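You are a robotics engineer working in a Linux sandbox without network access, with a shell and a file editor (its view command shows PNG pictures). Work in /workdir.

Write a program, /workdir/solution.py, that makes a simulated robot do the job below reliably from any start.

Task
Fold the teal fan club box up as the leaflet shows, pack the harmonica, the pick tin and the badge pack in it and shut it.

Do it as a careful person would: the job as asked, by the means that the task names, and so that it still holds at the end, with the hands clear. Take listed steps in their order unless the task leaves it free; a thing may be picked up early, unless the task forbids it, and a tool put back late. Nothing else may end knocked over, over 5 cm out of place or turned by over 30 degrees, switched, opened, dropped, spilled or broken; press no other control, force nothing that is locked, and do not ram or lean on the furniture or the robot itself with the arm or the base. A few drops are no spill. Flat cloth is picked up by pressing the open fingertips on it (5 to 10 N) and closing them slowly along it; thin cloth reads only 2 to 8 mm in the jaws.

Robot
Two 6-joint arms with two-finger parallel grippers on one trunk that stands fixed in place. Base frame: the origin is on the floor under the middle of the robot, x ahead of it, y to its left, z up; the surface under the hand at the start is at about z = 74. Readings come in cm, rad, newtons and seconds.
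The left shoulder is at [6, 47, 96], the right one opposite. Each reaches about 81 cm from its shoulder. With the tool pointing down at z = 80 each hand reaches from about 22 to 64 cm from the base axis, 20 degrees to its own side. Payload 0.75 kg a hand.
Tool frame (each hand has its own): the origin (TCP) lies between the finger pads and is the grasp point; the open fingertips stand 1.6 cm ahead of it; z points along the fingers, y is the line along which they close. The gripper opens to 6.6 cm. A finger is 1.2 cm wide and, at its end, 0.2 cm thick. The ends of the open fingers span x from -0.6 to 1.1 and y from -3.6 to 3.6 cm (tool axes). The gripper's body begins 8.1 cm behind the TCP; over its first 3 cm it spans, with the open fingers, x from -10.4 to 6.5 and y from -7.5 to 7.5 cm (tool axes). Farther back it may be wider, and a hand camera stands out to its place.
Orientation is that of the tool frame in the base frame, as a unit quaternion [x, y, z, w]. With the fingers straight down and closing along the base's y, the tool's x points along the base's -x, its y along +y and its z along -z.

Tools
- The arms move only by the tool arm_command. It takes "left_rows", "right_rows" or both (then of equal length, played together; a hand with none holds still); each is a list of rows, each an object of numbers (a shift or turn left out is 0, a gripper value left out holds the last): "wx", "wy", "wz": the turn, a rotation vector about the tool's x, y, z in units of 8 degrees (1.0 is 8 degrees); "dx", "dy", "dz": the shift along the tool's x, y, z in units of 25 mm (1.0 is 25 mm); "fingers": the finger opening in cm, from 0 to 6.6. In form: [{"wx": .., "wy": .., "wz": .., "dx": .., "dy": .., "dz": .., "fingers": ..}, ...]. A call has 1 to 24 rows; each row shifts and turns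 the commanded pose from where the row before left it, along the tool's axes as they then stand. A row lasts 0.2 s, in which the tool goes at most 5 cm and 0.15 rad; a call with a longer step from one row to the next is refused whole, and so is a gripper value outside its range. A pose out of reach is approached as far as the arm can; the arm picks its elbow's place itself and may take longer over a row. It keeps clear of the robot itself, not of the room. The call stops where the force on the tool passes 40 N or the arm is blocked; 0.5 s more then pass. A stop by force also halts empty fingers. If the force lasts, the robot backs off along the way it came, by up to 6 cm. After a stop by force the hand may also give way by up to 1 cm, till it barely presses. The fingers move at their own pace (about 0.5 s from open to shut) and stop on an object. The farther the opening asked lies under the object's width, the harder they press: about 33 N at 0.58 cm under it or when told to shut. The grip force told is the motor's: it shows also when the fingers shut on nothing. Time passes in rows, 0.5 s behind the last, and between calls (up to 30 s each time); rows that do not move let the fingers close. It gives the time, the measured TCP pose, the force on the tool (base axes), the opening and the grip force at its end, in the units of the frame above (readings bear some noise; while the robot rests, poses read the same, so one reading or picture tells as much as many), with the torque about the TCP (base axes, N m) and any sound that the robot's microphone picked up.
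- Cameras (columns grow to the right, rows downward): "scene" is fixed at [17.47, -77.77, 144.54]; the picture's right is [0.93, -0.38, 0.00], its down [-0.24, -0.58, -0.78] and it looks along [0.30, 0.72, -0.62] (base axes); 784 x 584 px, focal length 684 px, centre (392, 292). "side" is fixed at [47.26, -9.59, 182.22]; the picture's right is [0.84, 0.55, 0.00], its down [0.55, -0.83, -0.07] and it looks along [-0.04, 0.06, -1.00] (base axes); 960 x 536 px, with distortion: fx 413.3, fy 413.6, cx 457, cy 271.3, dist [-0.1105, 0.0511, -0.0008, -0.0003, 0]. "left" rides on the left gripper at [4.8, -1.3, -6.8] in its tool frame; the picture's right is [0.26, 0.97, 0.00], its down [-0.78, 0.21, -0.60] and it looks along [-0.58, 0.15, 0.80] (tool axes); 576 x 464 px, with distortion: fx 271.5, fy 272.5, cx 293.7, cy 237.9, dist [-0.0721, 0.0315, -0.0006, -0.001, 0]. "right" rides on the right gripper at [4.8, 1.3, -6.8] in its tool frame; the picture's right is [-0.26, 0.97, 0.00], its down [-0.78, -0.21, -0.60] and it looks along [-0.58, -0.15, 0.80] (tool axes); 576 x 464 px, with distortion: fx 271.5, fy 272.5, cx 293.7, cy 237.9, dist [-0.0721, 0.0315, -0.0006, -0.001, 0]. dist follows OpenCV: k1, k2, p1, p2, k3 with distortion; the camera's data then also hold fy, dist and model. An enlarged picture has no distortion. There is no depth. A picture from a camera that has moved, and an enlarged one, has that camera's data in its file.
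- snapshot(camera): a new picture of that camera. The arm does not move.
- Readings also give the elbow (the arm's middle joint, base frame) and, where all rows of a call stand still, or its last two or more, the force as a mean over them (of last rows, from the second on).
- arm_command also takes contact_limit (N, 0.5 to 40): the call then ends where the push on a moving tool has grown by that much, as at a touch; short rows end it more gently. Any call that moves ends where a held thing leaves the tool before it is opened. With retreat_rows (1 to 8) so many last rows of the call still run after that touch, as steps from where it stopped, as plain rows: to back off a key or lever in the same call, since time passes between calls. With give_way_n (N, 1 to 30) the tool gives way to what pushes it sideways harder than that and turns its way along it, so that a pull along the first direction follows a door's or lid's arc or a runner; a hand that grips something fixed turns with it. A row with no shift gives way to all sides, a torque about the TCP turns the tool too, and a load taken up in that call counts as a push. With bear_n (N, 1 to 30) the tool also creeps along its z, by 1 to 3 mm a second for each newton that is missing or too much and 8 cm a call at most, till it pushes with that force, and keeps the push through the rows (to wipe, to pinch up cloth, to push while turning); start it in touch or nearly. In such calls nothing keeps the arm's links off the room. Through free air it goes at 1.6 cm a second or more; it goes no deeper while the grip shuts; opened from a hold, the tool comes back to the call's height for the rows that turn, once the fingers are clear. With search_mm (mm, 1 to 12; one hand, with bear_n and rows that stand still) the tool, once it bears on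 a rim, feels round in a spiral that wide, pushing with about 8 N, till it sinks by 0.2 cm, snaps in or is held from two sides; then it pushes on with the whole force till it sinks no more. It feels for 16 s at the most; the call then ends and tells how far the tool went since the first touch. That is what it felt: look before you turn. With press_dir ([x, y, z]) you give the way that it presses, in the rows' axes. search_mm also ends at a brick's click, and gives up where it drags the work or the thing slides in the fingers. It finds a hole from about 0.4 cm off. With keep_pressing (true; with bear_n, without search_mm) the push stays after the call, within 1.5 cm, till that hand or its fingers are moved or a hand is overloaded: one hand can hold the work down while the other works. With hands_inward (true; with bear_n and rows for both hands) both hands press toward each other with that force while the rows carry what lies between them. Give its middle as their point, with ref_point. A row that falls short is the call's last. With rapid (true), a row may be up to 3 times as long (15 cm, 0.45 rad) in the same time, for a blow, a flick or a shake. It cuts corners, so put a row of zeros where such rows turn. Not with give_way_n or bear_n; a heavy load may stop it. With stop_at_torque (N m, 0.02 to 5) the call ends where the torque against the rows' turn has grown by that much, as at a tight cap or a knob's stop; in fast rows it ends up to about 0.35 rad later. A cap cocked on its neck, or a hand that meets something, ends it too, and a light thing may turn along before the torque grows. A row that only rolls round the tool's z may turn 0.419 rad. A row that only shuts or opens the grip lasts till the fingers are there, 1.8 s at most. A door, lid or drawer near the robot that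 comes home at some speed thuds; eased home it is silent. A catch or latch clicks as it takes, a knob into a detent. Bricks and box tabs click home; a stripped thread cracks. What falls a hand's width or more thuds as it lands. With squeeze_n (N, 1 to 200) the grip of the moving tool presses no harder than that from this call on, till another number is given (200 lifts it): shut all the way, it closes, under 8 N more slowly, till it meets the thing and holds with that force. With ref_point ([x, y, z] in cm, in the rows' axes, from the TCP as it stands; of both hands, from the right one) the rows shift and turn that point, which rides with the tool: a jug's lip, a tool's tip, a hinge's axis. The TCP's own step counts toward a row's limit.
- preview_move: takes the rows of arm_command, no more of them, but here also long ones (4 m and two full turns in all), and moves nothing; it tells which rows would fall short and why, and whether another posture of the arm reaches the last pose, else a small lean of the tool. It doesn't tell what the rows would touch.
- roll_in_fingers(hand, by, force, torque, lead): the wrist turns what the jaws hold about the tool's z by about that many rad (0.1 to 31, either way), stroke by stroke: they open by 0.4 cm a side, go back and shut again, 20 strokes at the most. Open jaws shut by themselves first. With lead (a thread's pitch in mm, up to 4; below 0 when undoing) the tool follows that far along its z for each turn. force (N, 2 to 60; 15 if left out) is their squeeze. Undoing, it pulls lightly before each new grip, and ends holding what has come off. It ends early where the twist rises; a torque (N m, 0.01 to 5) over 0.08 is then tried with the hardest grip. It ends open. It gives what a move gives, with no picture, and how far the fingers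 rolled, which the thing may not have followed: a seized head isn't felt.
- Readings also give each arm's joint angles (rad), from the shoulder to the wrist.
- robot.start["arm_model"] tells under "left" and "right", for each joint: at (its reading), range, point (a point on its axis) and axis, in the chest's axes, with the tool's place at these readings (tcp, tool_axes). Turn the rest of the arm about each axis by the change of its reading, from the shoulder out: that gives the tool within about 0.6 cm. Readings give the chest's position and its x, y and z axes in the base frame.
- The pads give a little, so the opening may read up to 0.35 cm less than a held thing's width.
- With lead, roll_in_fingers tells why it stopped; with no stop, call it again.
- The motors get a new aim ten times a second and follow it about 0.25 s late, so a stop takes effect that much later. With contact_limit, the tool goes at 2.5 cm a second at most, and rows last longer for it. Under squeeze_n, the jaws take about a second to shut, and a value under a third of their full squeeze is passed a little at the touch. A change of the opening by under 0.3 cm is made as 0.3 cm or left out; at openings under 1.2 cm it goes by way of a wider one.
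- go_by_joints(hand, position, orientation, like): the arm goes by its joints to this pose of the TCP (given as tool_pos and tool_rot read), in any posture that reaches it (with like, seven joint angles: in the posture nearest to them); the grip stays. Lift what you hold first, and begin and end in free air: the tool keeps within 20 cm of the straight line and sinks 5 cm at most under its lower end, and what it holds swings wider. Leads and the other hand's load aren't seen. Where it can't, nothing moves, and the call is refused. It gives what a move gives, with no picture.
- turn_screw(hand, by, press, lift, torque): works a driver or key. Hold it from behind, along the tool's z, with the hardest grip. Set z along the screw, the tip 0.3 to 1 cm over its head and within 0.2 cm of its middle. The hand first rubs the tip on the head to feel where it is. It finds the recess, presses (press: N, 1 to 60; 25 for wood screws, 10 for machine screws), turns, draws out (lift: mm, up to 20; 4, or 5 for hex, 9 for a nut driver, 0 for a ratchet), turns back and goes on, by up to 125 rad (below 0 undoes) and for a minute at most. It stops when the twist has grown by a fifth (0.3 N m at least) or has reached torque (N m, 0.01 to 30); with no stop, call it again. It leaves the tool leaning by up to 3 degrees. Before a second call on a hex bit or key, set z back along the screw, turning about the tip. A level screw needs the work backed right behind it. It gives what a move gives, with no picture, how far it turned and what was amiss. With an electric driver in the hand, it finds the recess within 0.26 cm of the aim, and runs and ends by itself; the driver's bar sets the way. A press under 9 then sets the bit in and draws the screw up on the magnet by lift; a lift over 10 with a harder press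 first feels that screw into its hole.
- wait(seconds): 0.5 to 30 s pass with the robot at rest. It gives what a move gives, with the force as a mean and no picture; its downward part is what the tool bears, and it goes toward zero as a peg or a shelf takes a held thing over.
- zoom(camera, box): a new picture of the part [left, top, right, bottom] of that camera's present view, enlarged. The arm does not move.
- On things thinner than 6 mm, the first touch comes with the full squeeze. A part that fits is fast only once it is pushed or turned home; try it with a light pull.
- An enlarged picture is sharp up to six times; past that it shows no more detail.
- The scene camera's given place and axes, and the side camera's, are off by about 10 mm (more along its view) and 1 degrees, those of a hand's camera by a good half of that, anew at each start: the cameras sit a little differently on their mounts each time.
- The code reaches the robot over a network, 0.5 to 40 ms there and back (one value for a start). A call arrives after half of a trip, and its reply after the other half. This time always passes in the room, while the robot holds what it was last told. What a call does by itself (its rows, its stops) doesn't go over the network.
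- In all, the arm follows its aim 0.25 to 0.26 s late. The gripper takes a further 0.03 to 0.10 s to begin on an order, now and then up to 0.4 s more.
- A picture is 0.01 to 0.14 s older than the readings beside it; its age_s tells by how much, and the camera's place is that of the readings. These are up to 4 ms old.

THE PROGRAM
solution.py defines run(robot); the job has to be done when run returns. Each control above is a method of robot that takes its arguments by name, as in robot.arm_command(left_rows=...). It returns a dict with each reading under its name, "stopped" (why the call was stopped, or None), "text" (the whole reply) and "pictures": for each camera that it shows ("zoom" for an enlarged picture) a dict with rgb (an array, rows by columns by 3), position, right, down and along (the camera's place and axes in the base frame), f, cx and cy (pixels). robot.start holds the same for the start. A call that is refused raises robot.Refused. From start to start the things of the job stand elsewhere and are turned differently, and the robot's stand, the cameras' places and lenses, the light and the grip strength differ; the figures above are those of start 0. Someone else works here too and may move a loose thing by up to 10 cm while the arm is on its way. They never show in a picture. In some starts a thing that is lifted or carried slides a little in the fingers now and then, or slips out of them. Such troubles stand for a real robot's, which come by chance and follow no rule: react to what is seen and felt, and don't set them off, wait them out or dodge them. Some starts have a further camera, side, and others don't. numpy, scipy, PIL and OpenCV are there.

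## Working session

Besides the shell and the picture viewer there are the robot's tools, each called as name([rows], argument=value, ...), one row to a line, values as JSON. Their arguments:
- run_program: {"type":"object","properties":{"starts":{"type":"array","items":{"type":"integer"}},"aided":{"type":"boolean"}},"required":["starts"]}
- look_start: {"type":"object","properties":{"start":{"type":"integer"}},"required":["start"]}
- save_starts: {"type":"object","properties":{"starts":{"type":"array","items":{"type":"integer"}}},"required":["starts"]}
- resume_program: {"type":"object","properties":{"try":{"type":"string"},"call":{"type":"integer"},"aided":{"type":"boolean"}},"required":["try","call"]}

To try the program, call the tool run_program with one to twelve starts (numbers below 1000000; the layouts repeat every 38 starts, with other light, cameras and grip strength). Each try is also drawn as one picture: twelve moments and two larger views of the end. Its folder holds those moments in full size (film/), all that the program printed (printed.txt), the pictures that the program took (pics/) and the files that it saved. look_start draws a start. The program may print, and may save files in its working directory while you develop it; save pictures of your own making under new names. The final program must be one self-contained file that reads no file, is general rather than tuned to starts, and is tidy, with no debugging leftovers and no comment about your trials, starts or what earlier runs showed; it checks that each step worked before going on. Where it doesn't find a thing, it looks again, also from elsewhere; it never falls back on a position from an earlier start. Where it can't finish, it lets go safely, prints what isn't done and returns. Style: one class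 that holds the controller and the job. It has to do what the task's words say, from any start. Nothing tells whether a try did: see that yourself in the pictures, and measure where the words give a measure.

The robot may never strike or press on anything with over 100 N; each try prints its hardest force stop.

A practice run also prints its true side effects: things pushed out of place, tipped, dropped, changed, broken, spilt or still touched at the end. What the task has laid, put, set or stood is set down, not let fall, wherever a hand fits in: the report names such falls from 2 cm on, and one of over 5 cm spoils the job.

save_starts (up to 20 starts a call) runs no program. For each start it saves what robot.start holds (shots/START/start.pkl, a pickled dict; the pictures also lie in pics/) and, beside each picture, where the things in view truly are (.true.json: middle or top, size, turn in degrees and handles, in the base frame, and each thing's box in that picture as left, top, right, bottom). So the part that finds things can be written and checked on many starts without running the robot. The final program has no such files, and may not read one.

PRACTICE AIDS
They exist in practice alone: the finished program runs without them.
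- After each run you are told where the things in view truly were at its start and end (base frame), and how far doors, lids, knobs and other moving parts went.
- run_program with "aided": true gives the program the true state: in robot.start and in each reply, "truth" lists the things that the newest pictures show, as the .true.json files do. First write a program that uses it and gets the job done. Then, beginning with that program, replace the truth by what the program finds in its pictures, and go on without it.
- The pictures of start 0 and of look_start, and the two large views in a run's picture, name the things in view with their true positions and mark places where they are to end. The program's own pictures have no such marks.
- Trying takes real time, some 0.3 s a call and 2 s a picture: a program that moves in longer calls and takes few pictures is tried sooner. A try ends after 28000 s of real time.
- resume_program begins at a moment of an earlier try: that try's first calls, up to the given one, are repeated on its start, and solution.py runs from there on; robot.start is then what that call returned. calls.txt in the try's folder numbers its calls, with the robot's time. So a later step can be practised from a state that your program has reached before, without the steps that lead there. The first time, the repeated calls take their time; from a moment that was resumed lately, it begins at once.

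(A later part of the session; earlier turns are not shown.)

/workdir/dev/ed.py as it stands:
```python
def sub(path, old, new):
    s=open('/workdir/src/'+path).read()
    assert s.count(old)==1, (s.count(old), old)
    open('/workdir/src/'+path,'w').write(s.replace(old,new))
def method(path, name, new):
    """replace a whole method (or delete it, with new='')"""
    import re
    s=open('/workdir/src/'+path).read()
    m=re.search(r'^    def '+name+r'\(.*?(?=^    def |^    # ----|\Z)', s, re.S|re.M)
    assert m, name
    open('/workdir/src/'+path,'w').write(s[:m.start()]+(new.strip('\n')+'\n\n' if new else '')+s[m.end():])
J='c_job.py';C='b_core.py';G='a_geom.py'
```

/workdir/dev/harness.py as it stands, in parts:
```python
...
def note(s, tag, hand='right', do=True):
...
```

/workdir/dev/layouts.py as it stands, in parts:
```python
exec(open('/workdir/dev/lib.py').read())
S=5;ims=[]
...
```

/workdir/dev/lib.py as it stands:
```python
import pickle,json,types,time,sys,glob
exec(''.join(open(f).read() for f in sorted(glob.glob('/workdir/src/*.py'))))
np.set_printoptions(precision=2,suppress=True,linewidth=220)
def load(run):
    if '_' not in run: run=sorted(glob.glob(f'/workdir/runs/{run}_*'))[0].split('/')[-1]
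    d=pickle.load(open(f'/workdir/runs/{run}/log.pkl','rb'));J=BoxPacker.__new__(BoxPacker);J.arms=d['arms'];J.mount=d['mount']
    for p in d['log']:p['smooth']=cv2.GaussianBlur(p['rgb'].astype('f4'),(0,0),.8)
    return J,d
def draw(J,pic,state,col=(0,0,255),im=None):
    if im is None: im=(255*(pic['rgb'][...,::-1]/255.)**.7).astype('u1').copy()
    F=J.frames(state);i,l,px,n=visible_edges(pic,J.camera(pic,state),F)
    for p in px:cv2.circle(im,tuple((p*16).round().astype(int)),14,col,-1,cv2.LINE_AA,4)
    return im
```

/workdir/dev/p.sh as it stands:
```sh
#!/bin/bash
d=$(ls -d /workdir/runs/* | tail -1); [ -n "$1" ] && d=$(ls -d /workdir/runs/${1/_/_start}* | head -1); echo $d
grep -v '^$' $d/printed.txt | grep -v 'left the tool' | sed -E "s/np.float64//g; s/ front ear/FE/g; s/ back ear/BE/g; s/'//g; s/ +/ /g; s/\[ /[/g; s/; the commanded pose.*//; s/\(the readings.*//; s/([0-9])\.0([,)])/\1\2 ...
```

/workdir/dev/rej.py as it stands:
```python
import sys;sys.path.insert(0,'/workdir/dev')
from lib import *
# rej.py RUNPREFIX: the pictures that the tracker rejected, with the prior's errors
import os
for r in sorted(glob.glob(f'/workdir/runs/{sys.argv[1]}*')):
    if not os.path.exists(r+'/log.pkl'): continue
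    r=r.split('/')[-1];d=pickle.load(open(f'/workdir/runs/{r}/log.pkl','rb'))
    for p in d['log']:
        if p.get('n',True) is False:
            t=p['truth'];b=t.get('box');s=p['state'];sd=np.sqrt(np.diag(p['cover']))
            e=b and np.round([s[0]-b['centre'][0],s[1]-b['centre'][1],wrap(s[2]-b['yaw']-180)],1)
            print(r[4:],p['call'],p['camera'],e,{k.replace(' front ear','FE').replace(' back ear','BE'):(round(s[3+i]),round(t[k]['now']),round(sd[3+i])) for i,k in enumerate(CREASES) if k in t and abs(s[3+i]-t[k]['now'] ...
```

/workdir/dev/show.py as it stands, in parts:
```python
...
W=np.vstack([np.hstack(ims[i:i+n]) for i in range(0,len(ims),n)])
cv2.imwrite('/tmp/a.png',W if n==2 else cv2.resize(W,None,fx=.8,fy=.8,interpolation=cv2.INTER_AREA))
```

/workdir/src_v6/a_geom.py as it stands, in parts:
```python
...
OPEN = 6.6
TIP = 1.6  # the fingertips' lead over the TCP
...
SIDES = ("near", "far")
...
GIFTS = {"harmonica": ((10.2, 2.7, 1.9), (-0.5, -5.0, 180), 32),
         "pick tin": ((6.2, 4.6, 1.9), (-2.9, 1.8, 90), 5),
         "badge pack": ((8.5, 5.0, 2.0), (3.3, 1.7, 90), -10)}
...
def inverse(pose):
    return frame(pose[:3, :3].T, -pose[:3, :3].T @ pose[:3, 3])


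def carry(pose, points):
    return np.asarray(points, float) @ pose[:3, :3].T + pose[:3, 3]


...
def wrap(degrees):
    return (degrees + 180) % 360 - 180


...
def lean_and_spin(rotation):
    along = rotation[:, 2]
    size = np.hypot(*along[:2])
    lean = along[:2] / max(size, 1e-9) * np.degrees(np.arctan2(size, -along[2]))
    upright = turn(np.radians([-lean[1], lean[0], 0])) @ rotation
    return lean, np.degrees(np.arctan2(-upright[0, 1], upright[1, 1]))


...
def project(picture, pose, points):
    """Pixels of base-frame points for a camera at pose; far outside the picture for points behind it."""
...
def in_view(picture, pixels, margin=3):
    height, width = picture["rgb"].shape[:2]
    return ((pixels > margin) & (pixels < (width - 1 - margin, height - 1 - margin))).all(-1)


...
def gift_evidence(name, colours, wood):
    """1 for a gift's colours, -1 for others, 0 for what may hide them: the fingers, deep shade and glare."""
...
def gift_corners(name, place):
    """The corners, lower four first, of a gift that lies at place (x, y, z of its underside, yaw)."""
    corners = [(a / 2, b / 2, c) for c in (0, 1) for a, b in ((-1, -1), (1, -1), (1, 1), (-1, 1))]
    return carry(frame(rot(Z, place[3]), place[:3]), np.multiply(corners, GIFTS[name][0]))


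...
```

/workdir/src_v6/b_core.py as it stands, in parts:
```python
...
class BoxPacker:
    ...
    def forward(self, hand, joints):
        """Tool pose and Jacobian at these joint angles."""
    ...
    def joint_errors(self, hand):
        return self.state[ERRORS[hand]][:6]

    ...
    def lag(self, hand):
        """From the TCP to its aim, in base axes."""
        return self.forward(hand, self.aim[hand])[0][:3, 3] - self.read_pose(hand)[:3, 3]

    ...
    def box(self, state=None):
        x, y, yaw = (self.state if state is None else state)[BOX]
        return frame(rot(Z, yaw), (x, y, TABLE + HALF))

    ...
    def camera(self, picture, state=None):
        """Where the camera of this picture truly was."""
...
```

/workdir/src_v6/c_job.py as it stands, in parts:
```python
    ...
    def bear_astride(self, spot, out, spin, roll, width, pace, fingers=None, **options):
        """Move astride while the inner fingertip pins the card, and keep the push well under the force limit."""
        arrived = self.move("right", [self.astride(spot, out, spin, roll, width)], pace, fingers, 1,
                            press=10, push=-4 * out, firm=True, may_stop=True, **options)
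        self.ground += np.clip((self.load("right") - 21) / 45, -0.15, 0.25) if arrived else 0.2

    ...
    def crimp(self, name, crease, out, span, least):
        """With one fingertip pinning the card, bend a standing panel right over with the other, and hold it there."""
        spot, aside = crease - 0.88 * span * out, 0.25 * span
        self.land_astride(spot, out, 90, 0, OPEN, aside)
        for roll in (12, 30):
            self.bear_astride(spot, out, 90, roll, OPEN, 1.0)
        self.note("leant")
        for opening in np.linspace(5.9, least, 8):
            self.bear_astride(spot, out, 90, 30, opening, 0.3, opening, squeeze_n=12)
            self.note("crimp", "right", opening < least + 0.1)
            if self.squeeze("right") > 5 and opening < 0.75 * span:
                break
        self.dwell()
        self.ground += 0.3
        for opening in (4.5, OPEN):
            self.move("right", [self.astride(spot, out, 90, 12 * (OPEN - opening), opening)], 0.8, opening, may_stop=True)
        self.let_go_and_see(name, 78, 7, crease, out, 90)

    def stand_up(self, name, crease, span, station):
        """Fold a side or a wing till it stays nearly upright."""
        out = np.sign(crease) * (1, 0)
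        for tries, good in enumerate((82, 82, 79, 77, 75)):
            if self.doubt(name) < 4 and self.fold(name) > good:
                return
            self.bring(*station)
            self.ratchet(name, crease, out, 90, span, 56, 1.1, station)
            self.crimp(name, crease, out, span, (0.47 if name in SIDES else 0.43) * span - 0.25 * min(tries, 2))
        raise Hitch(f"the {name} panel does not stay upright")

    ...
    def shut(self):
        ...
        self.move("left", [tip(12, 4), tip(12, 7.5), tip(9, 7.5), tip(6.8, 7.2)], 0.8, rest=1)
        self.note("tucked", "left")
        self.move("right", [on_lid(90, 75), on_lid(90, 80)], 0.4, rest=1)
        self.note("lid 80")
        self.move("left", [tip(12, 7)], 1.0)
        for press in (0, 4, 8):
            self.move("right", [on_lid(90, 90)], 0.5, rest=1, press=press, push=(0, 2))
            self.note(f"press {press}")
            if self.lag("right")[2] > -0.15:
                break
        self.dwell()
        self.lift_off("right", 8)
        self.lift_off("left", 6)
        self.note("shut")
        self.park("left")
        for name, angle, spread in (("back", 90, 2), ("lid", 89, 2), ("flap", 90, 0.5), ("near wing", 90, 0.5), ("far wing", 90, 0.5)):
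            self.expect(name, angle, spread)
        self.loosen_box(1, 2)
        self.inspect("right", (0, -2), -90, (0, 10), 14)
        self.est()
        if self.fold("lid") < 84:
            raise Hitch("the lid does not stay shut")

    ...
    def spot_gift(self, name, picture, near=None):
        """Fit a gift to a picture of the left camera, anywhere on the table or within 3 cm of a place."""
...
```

```bash
cd /workdir && cat > dev/crimps.py <<'EOF'
exec(open('/workdir/dev/lib.py').read())
import re
for run in sys.argv[1:]:
    J,d=load(run.replace('_','_start'))
    t=open(f'/workdir/runs/{run.replace("_","_start")}/printed.txt').read()
    a,b=[int(re.search(rf'checkpoint s{k} call (\d+)',t).group(1)) for k in (9,11)]
    calls=[l.split() for l in open(f'/workdir/runs/{run.replace("_","_start")}/calls.txt')]
    waits=[int(c[0]) for c in calls if c[3]=='wait' and a<int(c[0])<b]
    for w in waits[:int(3)]:
        before=[p for p in d['log'] if p['call']<w][-1]; after=[p for p in d['log'] if p['call']>w][0]
        J.state=before.get('after',before['state']); I=inverse(J.box())
        tb,ta=before['truth'],after['truth']
        print(run,'wait',w,'est',J.state[:3],'true',tb.get('box',{}).get('centre'),'->',ta.get('box',{}).get('centre'),[(k,round(tb[k]['now']),round(ta[k]['now'])) for k in ('near wing','far wing','lid','back') if k in tb and k in ta])
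        for m in d['moves']:
            if before['call']<m[0]<w+3 and m[1]=='right':
                E=J.joint_errors('right');T=I@J.forward('right',m[4]+E)[0]@inverse(J.forward('right',m[4])[0])@m[5];A=I@J.forward('right',m[2]+E)[0]
                print('    ',m[0],'aim',carry(A,(.25,0,TIP))[::2],'is',carry(T,(.25,0,TIP))[::2],'lean',lean_and_spin(T[:3,:3])[0].round(0),'F',np.round(m[7][:3]))
EOF
python3 dev/crimps.py 069_19 | sed -n 1,62p | cut -c1-170
```

```text
069_19 wait 597 est [ 41.81 -10.28  -0.76] true [42.5, -10.0, 74.2] -> [42.7, -10.0, 74.2] [('near wing', 1, 1), ('far wing', 64, 93), ('lid', 0, 0), ('back', 0, 0)]
     584 aim [8.57 2.65] is [8.66 2.61] lean [ 0. -0.] F [ 1. -0.  2.]
     585 aim [7.56 0.75] is [7.6  0.68] lean [ 0. -0.] F [2. 0. 2.]
     586 aim [7.56 0.15] is [7.3  0.05] lean [-1. -0.] F [-5. -2. 20.]
     587 aim [7.48 0.77] is [7.27 0.74] lean [11. -0.] F [-1. -2. 28.]
     588 aim [7.08 1.89] is [6.96 1.82] lean [30. -0.] F [-10.  -4.  28.]
     589 aim [6.78 1.87] is [6.8  1.66] lean [30. -0.] F [ 2. -2. 16.]
     590 aim [6.52 1.61] is [6.6  1.53] lean [30.  0.] F [ 2. -0. 19.]
     591 aim [6.26 1.41] is [6.38 1.37] lean [30.  0.] F [ 0. -1. 17.]
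     592 aim [6.   1.16] is [6.13 1.23] lean [30.  0.] F [-0. -3. 20.]
     593 aim [5.75 0.99] is [5.85 1.07] lean [30.  0.] F [ 4. -1. 15.]
     594 aim [5.49 0.72] is [5.69 0.93] lean [30.  0.] F [ 3. -3. 16.]
     595 aim [5.23 0.45] is [5.48 0.78] lean [30.  0.] F [ 2. -3. 18.]
     596 aim [4.98 0.24] is [5.31 0.67] lean [30.  0.] F [-2. -3. 22.]
     598 aim [6.27 1.09] is [6.65 1.83] lean [26.  0.] F [-4. -2.  2.]
     599 aim [7.56 0.12] is [7.49 0.16] lean [ 0. -0.] F [-7. -2.  5.]
069_19 wait 665 est [ 38.53 -10.38   0.61] true [39.2, -10.1, 74.2] -> [40.1, -9.6, 74.2] [('near wing', 65, 65), ('far wing', 93, 93), ('lid', 0, 0), ('back', 0, 0)]
     654 aim [-8.57  2.65] is [-8.49  2.67] lean [ 0. -0.] F [1. 1. 3.]
     655 aim [-7.56  0.75] is [-7.42  0.69] lean [ 0. -0.] F [-3. -1.  2.]
     656 aim [-7.56  0.15] is [-7.51  0.13] lean [-0. -0.] F [-6. -3. 20.]
     657 aim [-7.48  0.81] is [-7.4   0.82] lean [-12.  -0.] F [-8. -3. 17.]
     658 aim [-7.08  1.68] is [-6.99  1.76] lean [-30.   0.] F [-9. -2. 17.]
     659 aim [-6.78  1.42] is [-6.89  1.73] lean [-31.   0.] F [-11.  -4.  25.]
     660 aim [-6.52  1.35] is [-6.85  1.77] lean [-31.  -0.] F [-13.  -4.  28.]
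     661 aim [-6.26  1.35] is [-6.81  1.77] lean [-32.  -0.] F [-13.  -3.  29.]
     662 aim [-6.01  1.38] is [-6.71  1.81] lean [-32.  -0.] F [-14.  -4.  26.]
     663 aim [-5.75  1.35] is [-6.61  1.79] lean [-32.  -0.] F [-16.  -4.  29.]
     664 aim [-5.49  1.38] is [-6.29  1.79] lean [-32.  -0.] F [-14.  -4.  27.]
     666 aim [-6.27  2.03] is [-6.24  1.97] lean [-25.   0.] F [ 6.  2. -3.]
     667 aim [-7.56  1.06] is [-7.49  1.06] lean [-0. -0.] F [ 5.  2. -4.]
069_19 wait 686 est [39.47 -9.96  3.02] true [40.1, -9.6, 74.2] -> [41.3, -9.2, 74.2] [('near wing', 65, 61), ('far wing', 93, 93), ('lid', 0, 0), ('back', 0, 0)]
     675 aim [-8.57  2.65] is [-8.55  2.63] lean [-0.  0.] F [ 1. -0.  2.]
     676 aim [-7.56  0.75] is [-7.51  0.72] lean [-0. -0.] F [-4. -2.  3.]
     677 aim [-7.56  0.15] is [-7.48  0.12] lean [-0. -0.] F [-4. -2. 16.]
     678 aim [-7.48  0.8 ] is [-7.35  0.81] lean [-12.  -0.] F [-9. -3. 17.]
     679 aim [-7.08  1.67] is [-6.96  1.76] lean [-30.   0.] F [-9. -2. 17.]
     680 aim [-6.78  1.41] is [-6.87  1.74] lean [-31.  -0.] F [-9. -2. 23.]
     681 aim [-6.51  1.3 ] is [-6.92  1.75] lean [-31.  -0.] F [-12.  -2.  26.]
     682 aim [-6.23  1.25] is [-6.89  1.75] lean [-31.  -0.] F [-13.  -4.  28.]
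     683 aim [-5.96  1.26] is [-6.69  1.77] lean [-32.  -0.] F [-12.  -4.  30.]
     684 aim [-5.69  1.31] is [-6.48  1.77] lean [-32.  -0.] F [-16.  -4.  28.]
     685 aim [-5.41  1.31] is [-6.16  1.77] lean [-32.  -0.] F [-15.  -3.  28.]
     687 aim [-6.27  2.03] is [-6.17  1.82] lean [-25.   0.] F [ 5.  3. -4.]
     688 aim [-7.56  1.07] is [-7.48  0.97] lean [ 0. -0.] F [ 4.  2. -4.]
```

```bash
cd /workdir && for s in 0 1 6 9 10 13 16 17 18 19; do W=170 dev/p.sh 069_$s | sed -n '/^## 15/,$p' | grep -E "^ (lid 80|press|shut)" | sed -E 's/\([-0-9.,]+\) //; s/(harmonica|pick tin|badge pack): \([^)]*\),?//g; s/ w .*//' | tr '\n' '|' | cut -c1-420; echo; done; W=200 dev/p.sh 069_18 | sed -n '/^## 9/,/^## 10/p' | head
```

```text
 lid 80 894 {lid: 78.8,flap: 109.6} aim [-0 0.17 6.75] is [0.52 -0 7.06] F [-2 -5 6.]| press 0 897 {lid: 89.9,flap: 90.1} aim [-0 0.34 5.28] is [0.06 0.79 5.53] F [1 -1 3.]| press 4 899 {lid: 93,flap: 86.9} aim [-0 0.34 5.28] is [-0.03 0.72 5.17] F [1 -0 3.]| shut 905 aim [-0.06 0.7 13.09] is [0.07 0.83 13.18] F [0 0 -3.]|

 lid 80 908 {back: 88.6,lid: 80,flap: 106.6} aim [-0 0.17 6.75] is [0.4 0.03 7.05] F [-4 -6 8.]| press 0 911 {lid: 90.3,flap: 89.6,} aim [-0 0.34 5.28] is [0.12 0.68 5.57] F [1 -1 4.]| press 4 913 {lid: 92.4,flap: 87.6} aim [-0 0.34 5.28] is [-0.09 0.69 5.31] F [2 1 4.]| shut 919 aim [-0.2 0.61 13.13] is [-0.23 0.82 13.31] F [1 1 -4.]|

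 lid 80 855 {back: 88.8,lid: 78.7,flap: 108.9,} aim [-0 0.17 6.75] is [0.45 0.01 7.03] F [-3 -6 7.]| press 0 858 {lid: 88.9,flap: 91.1} aim [-0 0.34 5.28] is [0.06 0.68 5.42] F [0 -1 5.]| shut 864 {lid: 90.5,flap: 89.4} aim [0.05 0.67 13.35] is [0.08 0.79 13.32] F [1 -0 -4.]|

 lid 80 954 {lid: 78.2,flap: 111.7,} aim [-0 0.17 6.75] is [0.54 0.25 7.16] F [-2 -5 | press 0 957 {lid: 89.9,flap: 89.8,} aim [-0 0.34 5.28] is [0.17 0.82 5.52] F [1 0 4.]| press 4 959 {back: 87.6,lid: 94.2,flap: 85.5} aim [-0 0.34 5.28] is [-0.05 0.7 5.06] F [-1 -2 3.]| shut 965 aim [-0.08 0.69 12.98] is [-0.16 0.55 12.95] F [-0 1 -4.]|

 lid 80 818 {lid: 78.7,flap: 111.7,} aim [-0 0.17 6.75] is [0.39 0.1 6.91] F [-3 -6 6.]| press 0 821 {back: 89,lid: 88.9,flap: 90.7,} aim [-0 0.34 5.28] is [0 0.8 5.51] F [0| press 4 823 {back: 87.5,lid: 92.8,flap: 86.9} aim [-0 0.34 5.28] is [-0.1 0.67 5.15] F [2 0 4.]| shut 829 aim [-0.24 0.62 13.03] is [-0.19 0.77 12.9 ] F [2 2 -4.]|

 lid 80 901 {back: 87.6,lid: 81,flap: 107.5,} aim [-0 0.17 6.75] is [0.37 -0.09 7.04] F [-4 -7 6.]| press 0 904 {lid: 90.8,flap: 89,} aim [-0 0.34 5.28] is [-0.17 0.76 5.55] F [-1 -2 4.]| press 4 906 aim [-0 0.34 5.28] is [-0.2 0.8 5.31] F [1 1 4.]| shut 912 {lid: 93.6,flap: 86.3} aim [-0.3 0.74 13.13] is [-0.41 0.78 13.27] F [1 1 -4.]|

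 lid 80 868 {back: 89,lid: 78.3,flap: 110.4,} aim [-0 0.17 6.75] is [0.44 0 7.12] F [-2| press 0 871 {lid: 89.8,flap: 89.9,} aim [-0 0.34 5.28] is [0.01 0.62 5.58] F [-1 -1 3.]| press 4 873 {lid: 92.4,flap: 87.5} aim [-0 0.34 5.28] is [-0.06 0.61 5.22] F [0 0 4.]| shut 879 aim [-0.13 0.57 13.06] is [-0.23 0.5 12.98] F [1 1 -4.]|

 lid 80 857 {lid: 84.3,flap: 91.6,} aim [-0 0.17 6.75] is [0.31 -0.04 6.73] F [-3 -5 3.| press 0 860 {lid: 91.5,flap: 88.0} aim [-0 0.34 5.28] is [0.06 0.81 5.55] F [1 -1 3.]| press 4 862 {lid: 94.2,flap: 85.5} aim [-0 0.34 5.28] is [-0.15 0.71 5.08] F [-0 0 2.]| shut 868 aim [-0.22 0.68 12.99] is [-0.33 0.68 12.82] F [0 0 -4.]|

 lid 80 943 {lid: 78.5,flap: 118.3} aim [-0 0.17 6.75] is [0.33 -0.05 6.96] F [-5 -6 8.]| press 0 946 {lid: 89.8,flap: 90.5} aim [-0 0.34 5.28] is [0 0.6 5.36] F [-0 -1 4.]| shut 952 {nearBE: 89.6} aim [-0.04 0.61 13.29] is [-0.14 0.57 13.21] F [0 1 -5.]|

 lid 80 1547 {back: 88.8,lid: 79,flap: 106.3,} aim [-0 0.17 6.75] is [0.47 -0.01 7.02] F [-3 -6 6.]| press 0 1550 {lid: 89.7,flap: 90,} aim [-0 0.34 5.28]| press 4 1552 {lid: 91.9,flap: 88.0} aim [-0 0.34 5.28] is [0.08 0.59 5.2 ] F [-0 -0 4.]| shut 1558 aim [-0 0.57 13.1 ] is [-0.11 0.6 13.14] F [0 -0 -4.]|

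## 9 fold the far wing
 seen far wing 554 (40.3,-10.6,-1,0) aim [0.82 -21.5 11 ] is [0.84 -21.54 10.99] F [5 3 -1.] w 6.6 0.1
 est [40.9 -10.9 -1.1]
fold the far wing: the box is not as expected
 hitch 571 (40.3,-10.5,-2,0) {far wing: 1.5} aim [12.14 -22.96 10 ] is [12.33 -23.11 9.82] F [-3 -1 1.] w 6.6 0.0
 est [40.9 -10.7 -1.7] {flap: (60,1),far wing: (0,18)}
 seen far wing 619 (40.4,-10.4,-2,0) aim [0.83 -21.49 11 ] is [0.88 -21.4 11.05] F [6 3 -2.] w 6.6 0.0
 est [40.9 -10.7 -2.3] {flap: (60,1)}
 seen far wing 657 (41.9,-10.3,-1,0) {far wing: 63.8} aim [1.87 -21.66 11 ] is [1.86 -21.59 10.97] F [8 3 -2.] w 6.6 0.0
 est [42.4 -10.6 -0.9] {flap: (60,1)}
```

```bash
cd /workdir && python3 dev/rej.py 069 2>&1 | tail -20; for s in 0 1 3 4 6 9 10 13 16 17 18 19; do echo -n "$s: "; W=300 dev/p.sh 069_$s | grep -E "^ seen " | sed -E 's/^ seen ([a-z ]+) [0-9]+ \([^)]*\) (\{([^}]*)\})?.*/\1[\3]/; s/ wing/W/g; s/\[[^]]*(near|far|inner|flap|nearW|farW): ([0-9]+)[^]]*\]/\2/' | head -16 | tr '\n' ' '; echo; done
```

```text
start0 819 left [-0.   0.2  0.8] {}
start1 838 left [0.4 0.2 0. ] {}
start10 749 left [-0.3 -0.2 -0.6] {}
start13 825 left [-0.3 -0.  -0.4] {}
start16 319 right [-0.4 -0.5 -0.8] {}
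start16 796 left [-0.4 -0.3 -0.3] {}
start16 833 left [-0.4 -0.3 -0.3] {}
start18 570 right [ 0.6 -0.4  0.8] {}
start18 838 left [ 0.5 -0.1 -0.2] {}
start18 875 left [ 0.5 -0.2 -0.3] {}
start19 1479 left [-0.9 -0.3 -0.6] {'top': (97, 83, 1), 'inner': (88, 96, 2)}
start3 764 left [0.3 0.4 0. ] {}
start3 801 left [0.7 0.3 0.1] {}
start4 853 left [-0.3 -0.1  0.8] {}
start6 742 left [-0.3 -0.1  0.1] {}
start6 783 left [-0.4  0.  -0.2] {}
start9 880 left [0.3 0.6 1.2] {}
0: far[] far4 far67 far84 near64 near85 inner52 flap63 farW6 farW67 farW90 nearW64 nearW90 
1: far4 far67 far84 near9 near18 near63 near84 inner54 flap63 farW6 farW65 farW89 nearW64 nearW88 
3: near66 near81 far66 far83 inner52 flap63 farW[] farW3 farW63 farW93 nearW64 nearW80 
4: far68 far85 near63 near84 inner52 flap63 farW[] farW1 farW68 farW92 nearW64 nearW[] nearW[] nearW82 
6: far66 far85 near64 near83 inner4 inner53 flap63 farW[] farW68 farW93 nearW63 nearW82 
9: far1 far67 far85 near65 near79 near83 inner53 flap63 farW[] farW[] farW7 farW68 farW91 nearW[] nearW67 nearW90 
10: far64 far85 near63 near83 inner39 inner57 flap63 farW64 farW92 nearW65 nearW89 
13: far8 far63 far84 near64 near77 near82 inner52 flap63 farW64 farW66 farW73 farW96 nearW63 nearW88 
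16: far6 far16 far68 far84 near36 near66 near85 inner53 flap63 farW[] farW68 farW91 nearW64 nearW88 
17: far64 far85 near64 near84 inner19 inner56 flap63 farW5 farW64 farW90 nearW65 nearW89 
18: far[] far64 far83 near63 near85 inner62 flap63 farW[] farW[] farW63 farW75 farW95 nearW65 nearW91 
19: far63 far85 near67 near83 inner[] inner34 inner56 flap63 farW29 farW64 farW93 nearW65 nearW[] nearW60 nearW57 nearW52 
```

```bash
cd /workdir && python3 - <<'EOF'
import re,numpy as np
for s in (0,1,3,4,6,9,10,13,16,17,18,19):
    t=open(f'runs/069_start{s}/printed.txt').read()
    out=[]
    for k,name in ((12,'harmonica'),(13,'pick tin'),(14,'badge pack')):
        part=t.split(f'## {k} ')[1].split('\n## ')[0]
        ats=[np.array(x.split(),float)[:2] for x in re.findall(name+r' at \[([^\]]*)\]',part)]
        m=re.search(r"  over \d+ \(([^)]*)\) .*?'"+name+r"': \(([^)]*)\).*aim \[([^\]]*)\] is \[([^\]]*)\]",part.replace('np.float64(','').replace('), ',', '))
        over=[l for l in part.split('\n') if l.startswith('  over')][0].replace('np.float64','')
        box=np.array(re.findall(r'-?\d+\.?\d*',over.split('{')[0])[1:4],float)
        g=np.array(re.findall(r'-?\d+\.?\d*',over.split(name)[1].split(')')[0]),float)
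        tip=np.array(re.search(r'is \[([^\]]*)\]',over).group(1).split(),float)
        out.append(f"{len(ats)} looks {part.count('None')} none, off {np.round(g[:3]-box-tip,1)} {g[3]:.0f} {g[4]:.0f}")
    print(s,' | '.join(out))
EOF
```

```text
0 3 looks 0 none, off [-0.3  0.2  0.5] 180 31 | 3 looks 0 none, off [ 0.1 -0.2  0.7] -91 5 | 3 looks 0 none, off [ 0.  -0.2  0.7] -92 10
1 3 looks 0 none, off [-0.5  0.2  0.4] -1 32 | 3 looks 0 none, off [ 0.1 -0.3  0.7] 89 5 | 3 looks 0 none, off [-0.  -0.2  0.4] 89 10
3 3 looks 0 none, off [-0.5  0.3  0.3] 2 32 | 3 looks 0 none, off [ 0.  -0.3  0.6] -89 5 | 3 looks 0 none, off [-0.   0.1  0.5] -89 10
4 3 looks 0 none, off [0.1 1.1 0. ] -179 32 | 3 looks 0 none, off [0.1 0.2 0.5] 90 5 | 3 looks 0 none, off [-0.1 -0.1  0.7] -89 10
6 3 looks 0 none, off [0.1 0.1 0.6] 180 32 | 3 looks 0 none, off [0.1 0.2 0.4] 90 5 | 3 looks 0 none, off [-0.1 -0.2  0.9] 89 10
9 3 looks 0 none, off [-0.1  0.5  0.4] -2 33 | 3 looks 0 none, off [0.2 0.1 0.7] -92 6 | 3 looks 0 none, off [-0.   0.1  0.3] 88 11
10 3 looks 0 none, off [-0.   0.6  0.5] -179 32 | 3 looks 0 none, off [-0.  -0.1  0.5] 91 5 | 3 looks 0 none, off [-0.2 -0.   0.6] 90 9
13 3 looks 0 none, off [0.1 0.4 0.4] 179 32 | 3 looks 0 none, off [0.6 0.6 0.6] -91 5 | 3 looks 0 none, off [ 0.1 -0.1  0.6] -90 11
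16 3 looks 0 none, off [0.1 0.2 0.6] -180 32 | 3 looks 0 none, off [ 0.  -0.1  0.6] 91 4 | 3 looks 0 none, off [-0.1 -0.2  0.7] 91 10
17 3 looks 0 none, off [0.  0.3 0.4] 1 32 | 3 looks 0 none, off [ 0.  -0.   0.5] -90 5 | 3 looks 0 none, off [-0.   0.   0.5] 90 10
18 3 looks 0 none, off [0.1 0.2 0.5] -179 32 | 3 looks 0 none, off [ 0.  -0.   0.3] 90 5 | 3 looks 0 none, off [-0.1 -0.1  0.7] -90 10
19 3 looks 0 none, off [0.4 0.3 0.5] 1 32 | 3 looks 0 none, off [ 0.  -0.3  0.6] 92 6 | 3 looks 0 none, off [-0.  -0.   0.6] 91 10
```

```bash
cd /workdir && python3 - <<'EOF'
import pickle,glob,numpy as np,re
for r in sorted(glob.glob('runs/069_*')+glob.glob('runs/067_*')):
    d=pickle.load(open(r+'/log.pkl','rb'));last={};out=[]
    t=open(r+'/printed.txt').read()
    m=re.search(r'checkpoint s12 call (\d+)',t); n12=int(m.group(1)) if m else 9999
    for p in d['log']:
        for k,o in p['truth'].items():
            if k in('box','harmonica','pick tin','badge pack','picking board') and (p['call']<n12+12):
                c=np.array(o['centre'])
                if k in last and np.linalg.norm(c-last[k][1])>(1.0 if k!='box' else 2.5) and (k!='box' or p['call']<45): out.append((k,last[k][0],p['call'],(c-last[k][1]).round(1).tolist()))
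                last[k]=(p['call'],c)
    print(r[5:],out)
EOF
```

```text
067_start0 [('box', 19, 30, [-8.6, -10.6, 0.0])]
067_start1 [('box', 19, 30, [-11.4, -8.6, 0.0])]
067_start11 [('box', 19, 27, [7.5, -8.4, -0.1])]
067_start12 [('box', 19, 30, [-8.4, 0.4, -0.1])]
067_start13 [('box', 19, 26, [0.8, -6.6, 0.0])]
067_start14 [('box', 19, 29, [-6.5, -0.2, 0.0])]
067_start15 [('box', 19, 28, [-3.5, -10.0, 0.0])]
067_start16 [('box', 19, 27, [-2.4, 2.9, 0.0])]
067_start2 [('box', 19, 26, [-3.5, -10.4, 0.0])]
067_start5 [('box', 19, 27, [4.5, -3.8, 0.0])]
067_start7 [('box', 19, 29, [-0.9, -8.1, -0.1])]
067_start8 [('box', 19, 31, [0.2, -18.7, 0.0])]
069_start0 [('box', 19, 31, [-8.7, -11.1, -0.1])]
069_start1 [('box', 19, 30, [-11.6, -8.7, 0.0])]
069_start10 [('box', 19, 30, [-3.2, -6.9, 0.0])]
069_start13 [('box', 19, 27, [0.7, -6.5, 0.0])]
069_start16 [('box', 19, 26, [-2.6, 2.9, 0.0])]
069_start17 [('box', 19, 27, [-4.5, -16.8, 0.0])]
069_start18 [('box', 19, 27, [1.0, -10.8, 0.1])]
069_start19 [('box', 19, 29, [-6.1, -9.1, 0.0])]
069_start3 [('box', 19, 30, [-6.0, 2.6, 0.1])]
069_start4 [('box', 19, 27, [-13.0, -3.1, 0.0])]
069_start6 [('box', 19, 30, [-3.0, -4.4, -0.1])]
069_start9 [('box', 19, 28, [-5.5, -13.9, -0.1])]
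```

```bash
cd /workdir && cat > /tmp/e4.py <<'EOF'
exec(open('/workdir/dev/ed.py').read())
sub(J,'''        for roll in (12, 30):
            self.bear_astride(spot, out, 90, roll, OPEN, 1.0)
        self.note("leant")
        for opening in np.linspace(5.9, least, 8):
''','''        for roll, opening in ((6, 1.42 * span), (12, 1.28 * span), (30, 1.28 * span)):
            self.bear_astride(spot, out, 90, roll, min(OPEN, opening), 0.6, min(OPEN, opening), squeeze_n=12)
        self.note("leant")
        for opening in np.linspace(1.16 * span, least, 8):
''')
sub(J,'''        for tries, good in enumerate((82, 82, 79, 77, 75)):
''','''        for tries, good in enumerate((82, 82, 79, 77, 75) if name in SIDES else (87, 87, 86, 85, 84)):
''')
sub(J,'''self.lag("right")[2] > -0.15:''','''self.lag("right")[2] > -0.45:''')
EOF
python3 /tmp/e4.py
cat > dev/t_gift.py <<'EOF'
exec(open('/workdir/dev/lib.py').read())
import re,os
from multiprocessing import Pool
def one(r):
    J,d=load(r);out=[]
    t=open(f'/workdir/runs/{r}/printed.txt').read();m=re.search(r'checkpoint s12 call (\d+)',t)
    if not m: return out
    J.wood=pickle.load(open(f'/workdir/runs/{r}/ck_s12.pkl','rb'))['wood'];truth={}
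    for p in d['log']:
        truth.update(p['truth'])
        if p['camera']=='left' and p['call']>int(m.group(1)) and p['reading']['left_tool_pos'][2]>88 and p['reading']['left_grip_width']>6:
            J.state=p['state']
            for name in GIFTS:
                g=J.spot_gift(name,p);c=np.array(truth[name]['centre'])
                seen=name in p['truth'] and in_view(p,project(p,J.camera(p),gift_corners(name,np.r_[c-(0,0,1),truth[name]['yaw']]))).all()
                kind='miss' if g is None and seen else 'none' if g is None else 'ok' if np.linalg.norm(g[:2]-c[:2])<2 and abs(wrap(2*(g[3]-truth[name]['yaw'])))<30 else 'FALSE'
                out.append((kind,r,p['call'],name,None if g is None else g.round(1),c))
    return out
if __name__=='__main__':
    rs=[os.path.basename(r) for a in sys.argv[1:] for r in sorted(glob.glob(f'/workdir/runs/{a}*'))]
    R=sum(Pool(4).map(one,rs),[])
    import collections;print(collections.Counter((x[0],x[3]) for x in R))
    for x in [x for x in R if x[0]=='FALSE'][:14]+[x for x in R if x[0]=='miss'][:14]: print(*x)
EOF
nproc; time python3 dev/t_gift.py 067 069
```

```text
2
Still running in the background as job /tmp/bash_jobs.1000/dfc2d58a8dd2 (pid 15039).
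```

```bash
cd /workdir && ps aux | grep t_gift | head; free -m
```

```text
agent    15278  0.0  0.0   4320  2632 ?        S    13:28   0:00 grep t_gift
               total        used        free      shared  buff/cache   available
Mem:            3984        1936        2134          13          76        2048
Swap:              0           0           0
```

```bash
cd /workdir && kill -- -$(cat /tmp/bash_jobs.1000/dfc2d58a8dd2/pid); python3 - <<'EOF'
s=open('/workdir/dev/lib.py').read()
s=s.replace("    for p in d['log']:p['smooth']=cv2.GaussianBlur(p['rgb'].astype('f4'),(0,0),.8)\n","    d['log']=[Lazy(p) for p in d['log']]\n")
s=s.replace("def load(run):","class Lazy(dict):\n    last=[None,None]\n    def __missing__(s,k):\n        if k!='smooth': raise KeyError(k)\n        if Lazy.last[0] is not s['rgb']: Lazy.last[:]=s['rgb'],cv2.GaussianBlur(s['rgb'].astype('f4'),(0,0),.8)\n        return Lazy.last[1]\ndef load(run):")
open('/workdir/dev/lib.py','w').write(s)
s=open('/workdir/dev/t_gift.py').read()
s=s.replace("R=sum(Pool(4).map(one,rs),[])","R=sum(map(one,rs),[])")
open('/workdir/dev/t_gift.py','w').write(s)
EOF
time timeout 500 python3 dev/t_gift.py 067 069
```

```text
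Counter({('ok', 'pick tin'): 129, ('ok', 'badge pack'): 121, ('none', 'harmonica'): 53, ('ok', 'harmonica'): 49, ('FALSE', 'harmonica'): 47, ('miss', 'harmonica'): 34, ('miss', 'badge pack'): 33, ('none', 'badge pack'): 27, ('miss', 'pick tin'): 24, ('none', 'pick tin'): 23, ('FALSE', 'pick tin'): 7, ('FALSE', 'badge pack'): 2})
FALSE 067_start11 878 pick tin [44.3 23.7 73.7 64. ] [43.  21.  75.8]
FALSE 067_start11 898 harmonica [ 77.2 -17.   74.7 128. ] [ 35.1 -14.5  75.2]
FALSE 067_start12 1056 harmonica [20.  28.7 74.2  1.4] [ 35.6 -15.1  75.2]
FALSE 067_start12 1072 harmonica [ 90.4   2.9  75.  165.3] [ 35.6 -15.1  75.2]
FALSE 067_start12 1092 badge pack [59.3 17.5 73.7 -1.6] [57.7 18.8 75.9]
FALSE 067_start12 1136 harmonica [20.3 27.4 75.   1. ] [ 35.7 -17.4  75.2]
FALSE 067_start2 745 pick tin [42.4 22.  73.7 90.3] [41.1 18.8 75.8]
FALSE 067_start2 761 harmonica [40.4 59.8 73.8  6. ] [ 33.8 -15.   75.2]
FALSE 067_start2 767 pick tin [42.  16.2 73.7 94. ] [41.1 18.8 75.8]
FALSE 067_start2 773 harmonica [ 72.9 -17.4  75.1 153.6] [ 33.8 -15.   75.2]
FALSE 067_start5 761 pick tin [ 42.1  23.   73.8 146.6] [41.  20.4 75.8]
FALSE 067_start5 787 harmonica [ 63.5 -79.6  74.6  97.4] [ 34.9 -15.2  75.2]
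FALSE 067_start5 813 harmonica [ 63.4 -78.2  75.1  97.4] [ 34.9 -15.2  75.2]
FALSE 067_start5 839 harmonica [ 64.3 -83.2  74.1  96. ] [ 34.9 -15.2  75.2]
miss 067_start11 896 harmonica None [ 35.1 -14.5  75.2]
miss 067_start12 1056 pick tin None [48.3 19.5 75.8]
miss 067_start12 1090 harmonica None [ 35.6 -15.1  75.2]
miss 067_start12 1090 badge pack None [57.7 18.8 75.9]
miss 067_start12 1094 harmonica None [ 35.6 -15.1  75.2]
miss 067_start12 1096 pick tin None [48.3 19.5 75.8]
miss 067_start12 1096 badge pack None [57.7 18.8 75.9]
miss 067_start12 1098 harmonica None [ 35.6 -15.1  75.2]
miss 067_start12 1098 badge pack None [57.7 18.8 75.9]
miss 067_start12 1136 pick tin None [48.3 19.5 75.8]
miss 067_start2 767 harmonica None [ 33.8 -15.   75.2]
miss 067_start2 771 harmonica None [ 33.8 -15.   75.2]
miss 067_start5 779 harmonica None [ 34.9 -15.2  75.2]
miss 067_start5 783 harmonica None [ 34.9 -15.2  75.2]
real	1m20.651s
user	1m13.457s
sys	0m2.099s
```

```bash
cd /workdir && cat > dev/t_gift2.py <<'EOF'
exec(open('/workdir/dev/lib.py').read())
ims=[]
for a in sys.argv[1:]:
    r,c,n=a.split(':');r=r.replace('_','_start');J,d=load(r);name=list(GIFTS)[int(n)]
    J.wood=pickle.load(open(f'/workdir/runs/{r}/ck_s12.pkl','rb'))['wood']
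    p=[p for p in d['log'] if p['call']==int(c)][0];J.state=p['state']
    im=(255*(p['rgb'][...,::-1]/255.)**.7).astype('u1').copy();e=gift_evidence(name,p['smooth'],J.wood['left'])
    im[e>0]=(.4*im[e>0]+(153,0,153)).astype('u1')
    g=J.spot_gift(name,p)
    if g is not None: cv2.polylines(im,[cv2.convexHull(project(p,J.camera(p),gift_corners(name,g)).astype('i4'))],True,(0,255,0),1)
    ims.append(cv2.resize(im,(432,348)))
while len(ims)%3: ims.append(ims[0]*0)
cv2.imwrite('/tmp/a.png',np.vstack([np.hstack(ims[k:k+3]) for k in range(0,len(ims),3)]))
EOF
python3 dev/t_gift2.py 067_12:1056:0 067_11:896:0 067_12:1094:0 067_2:771:0 067_12:1096:1 067_2:761:0
```

```text
(no output)
```

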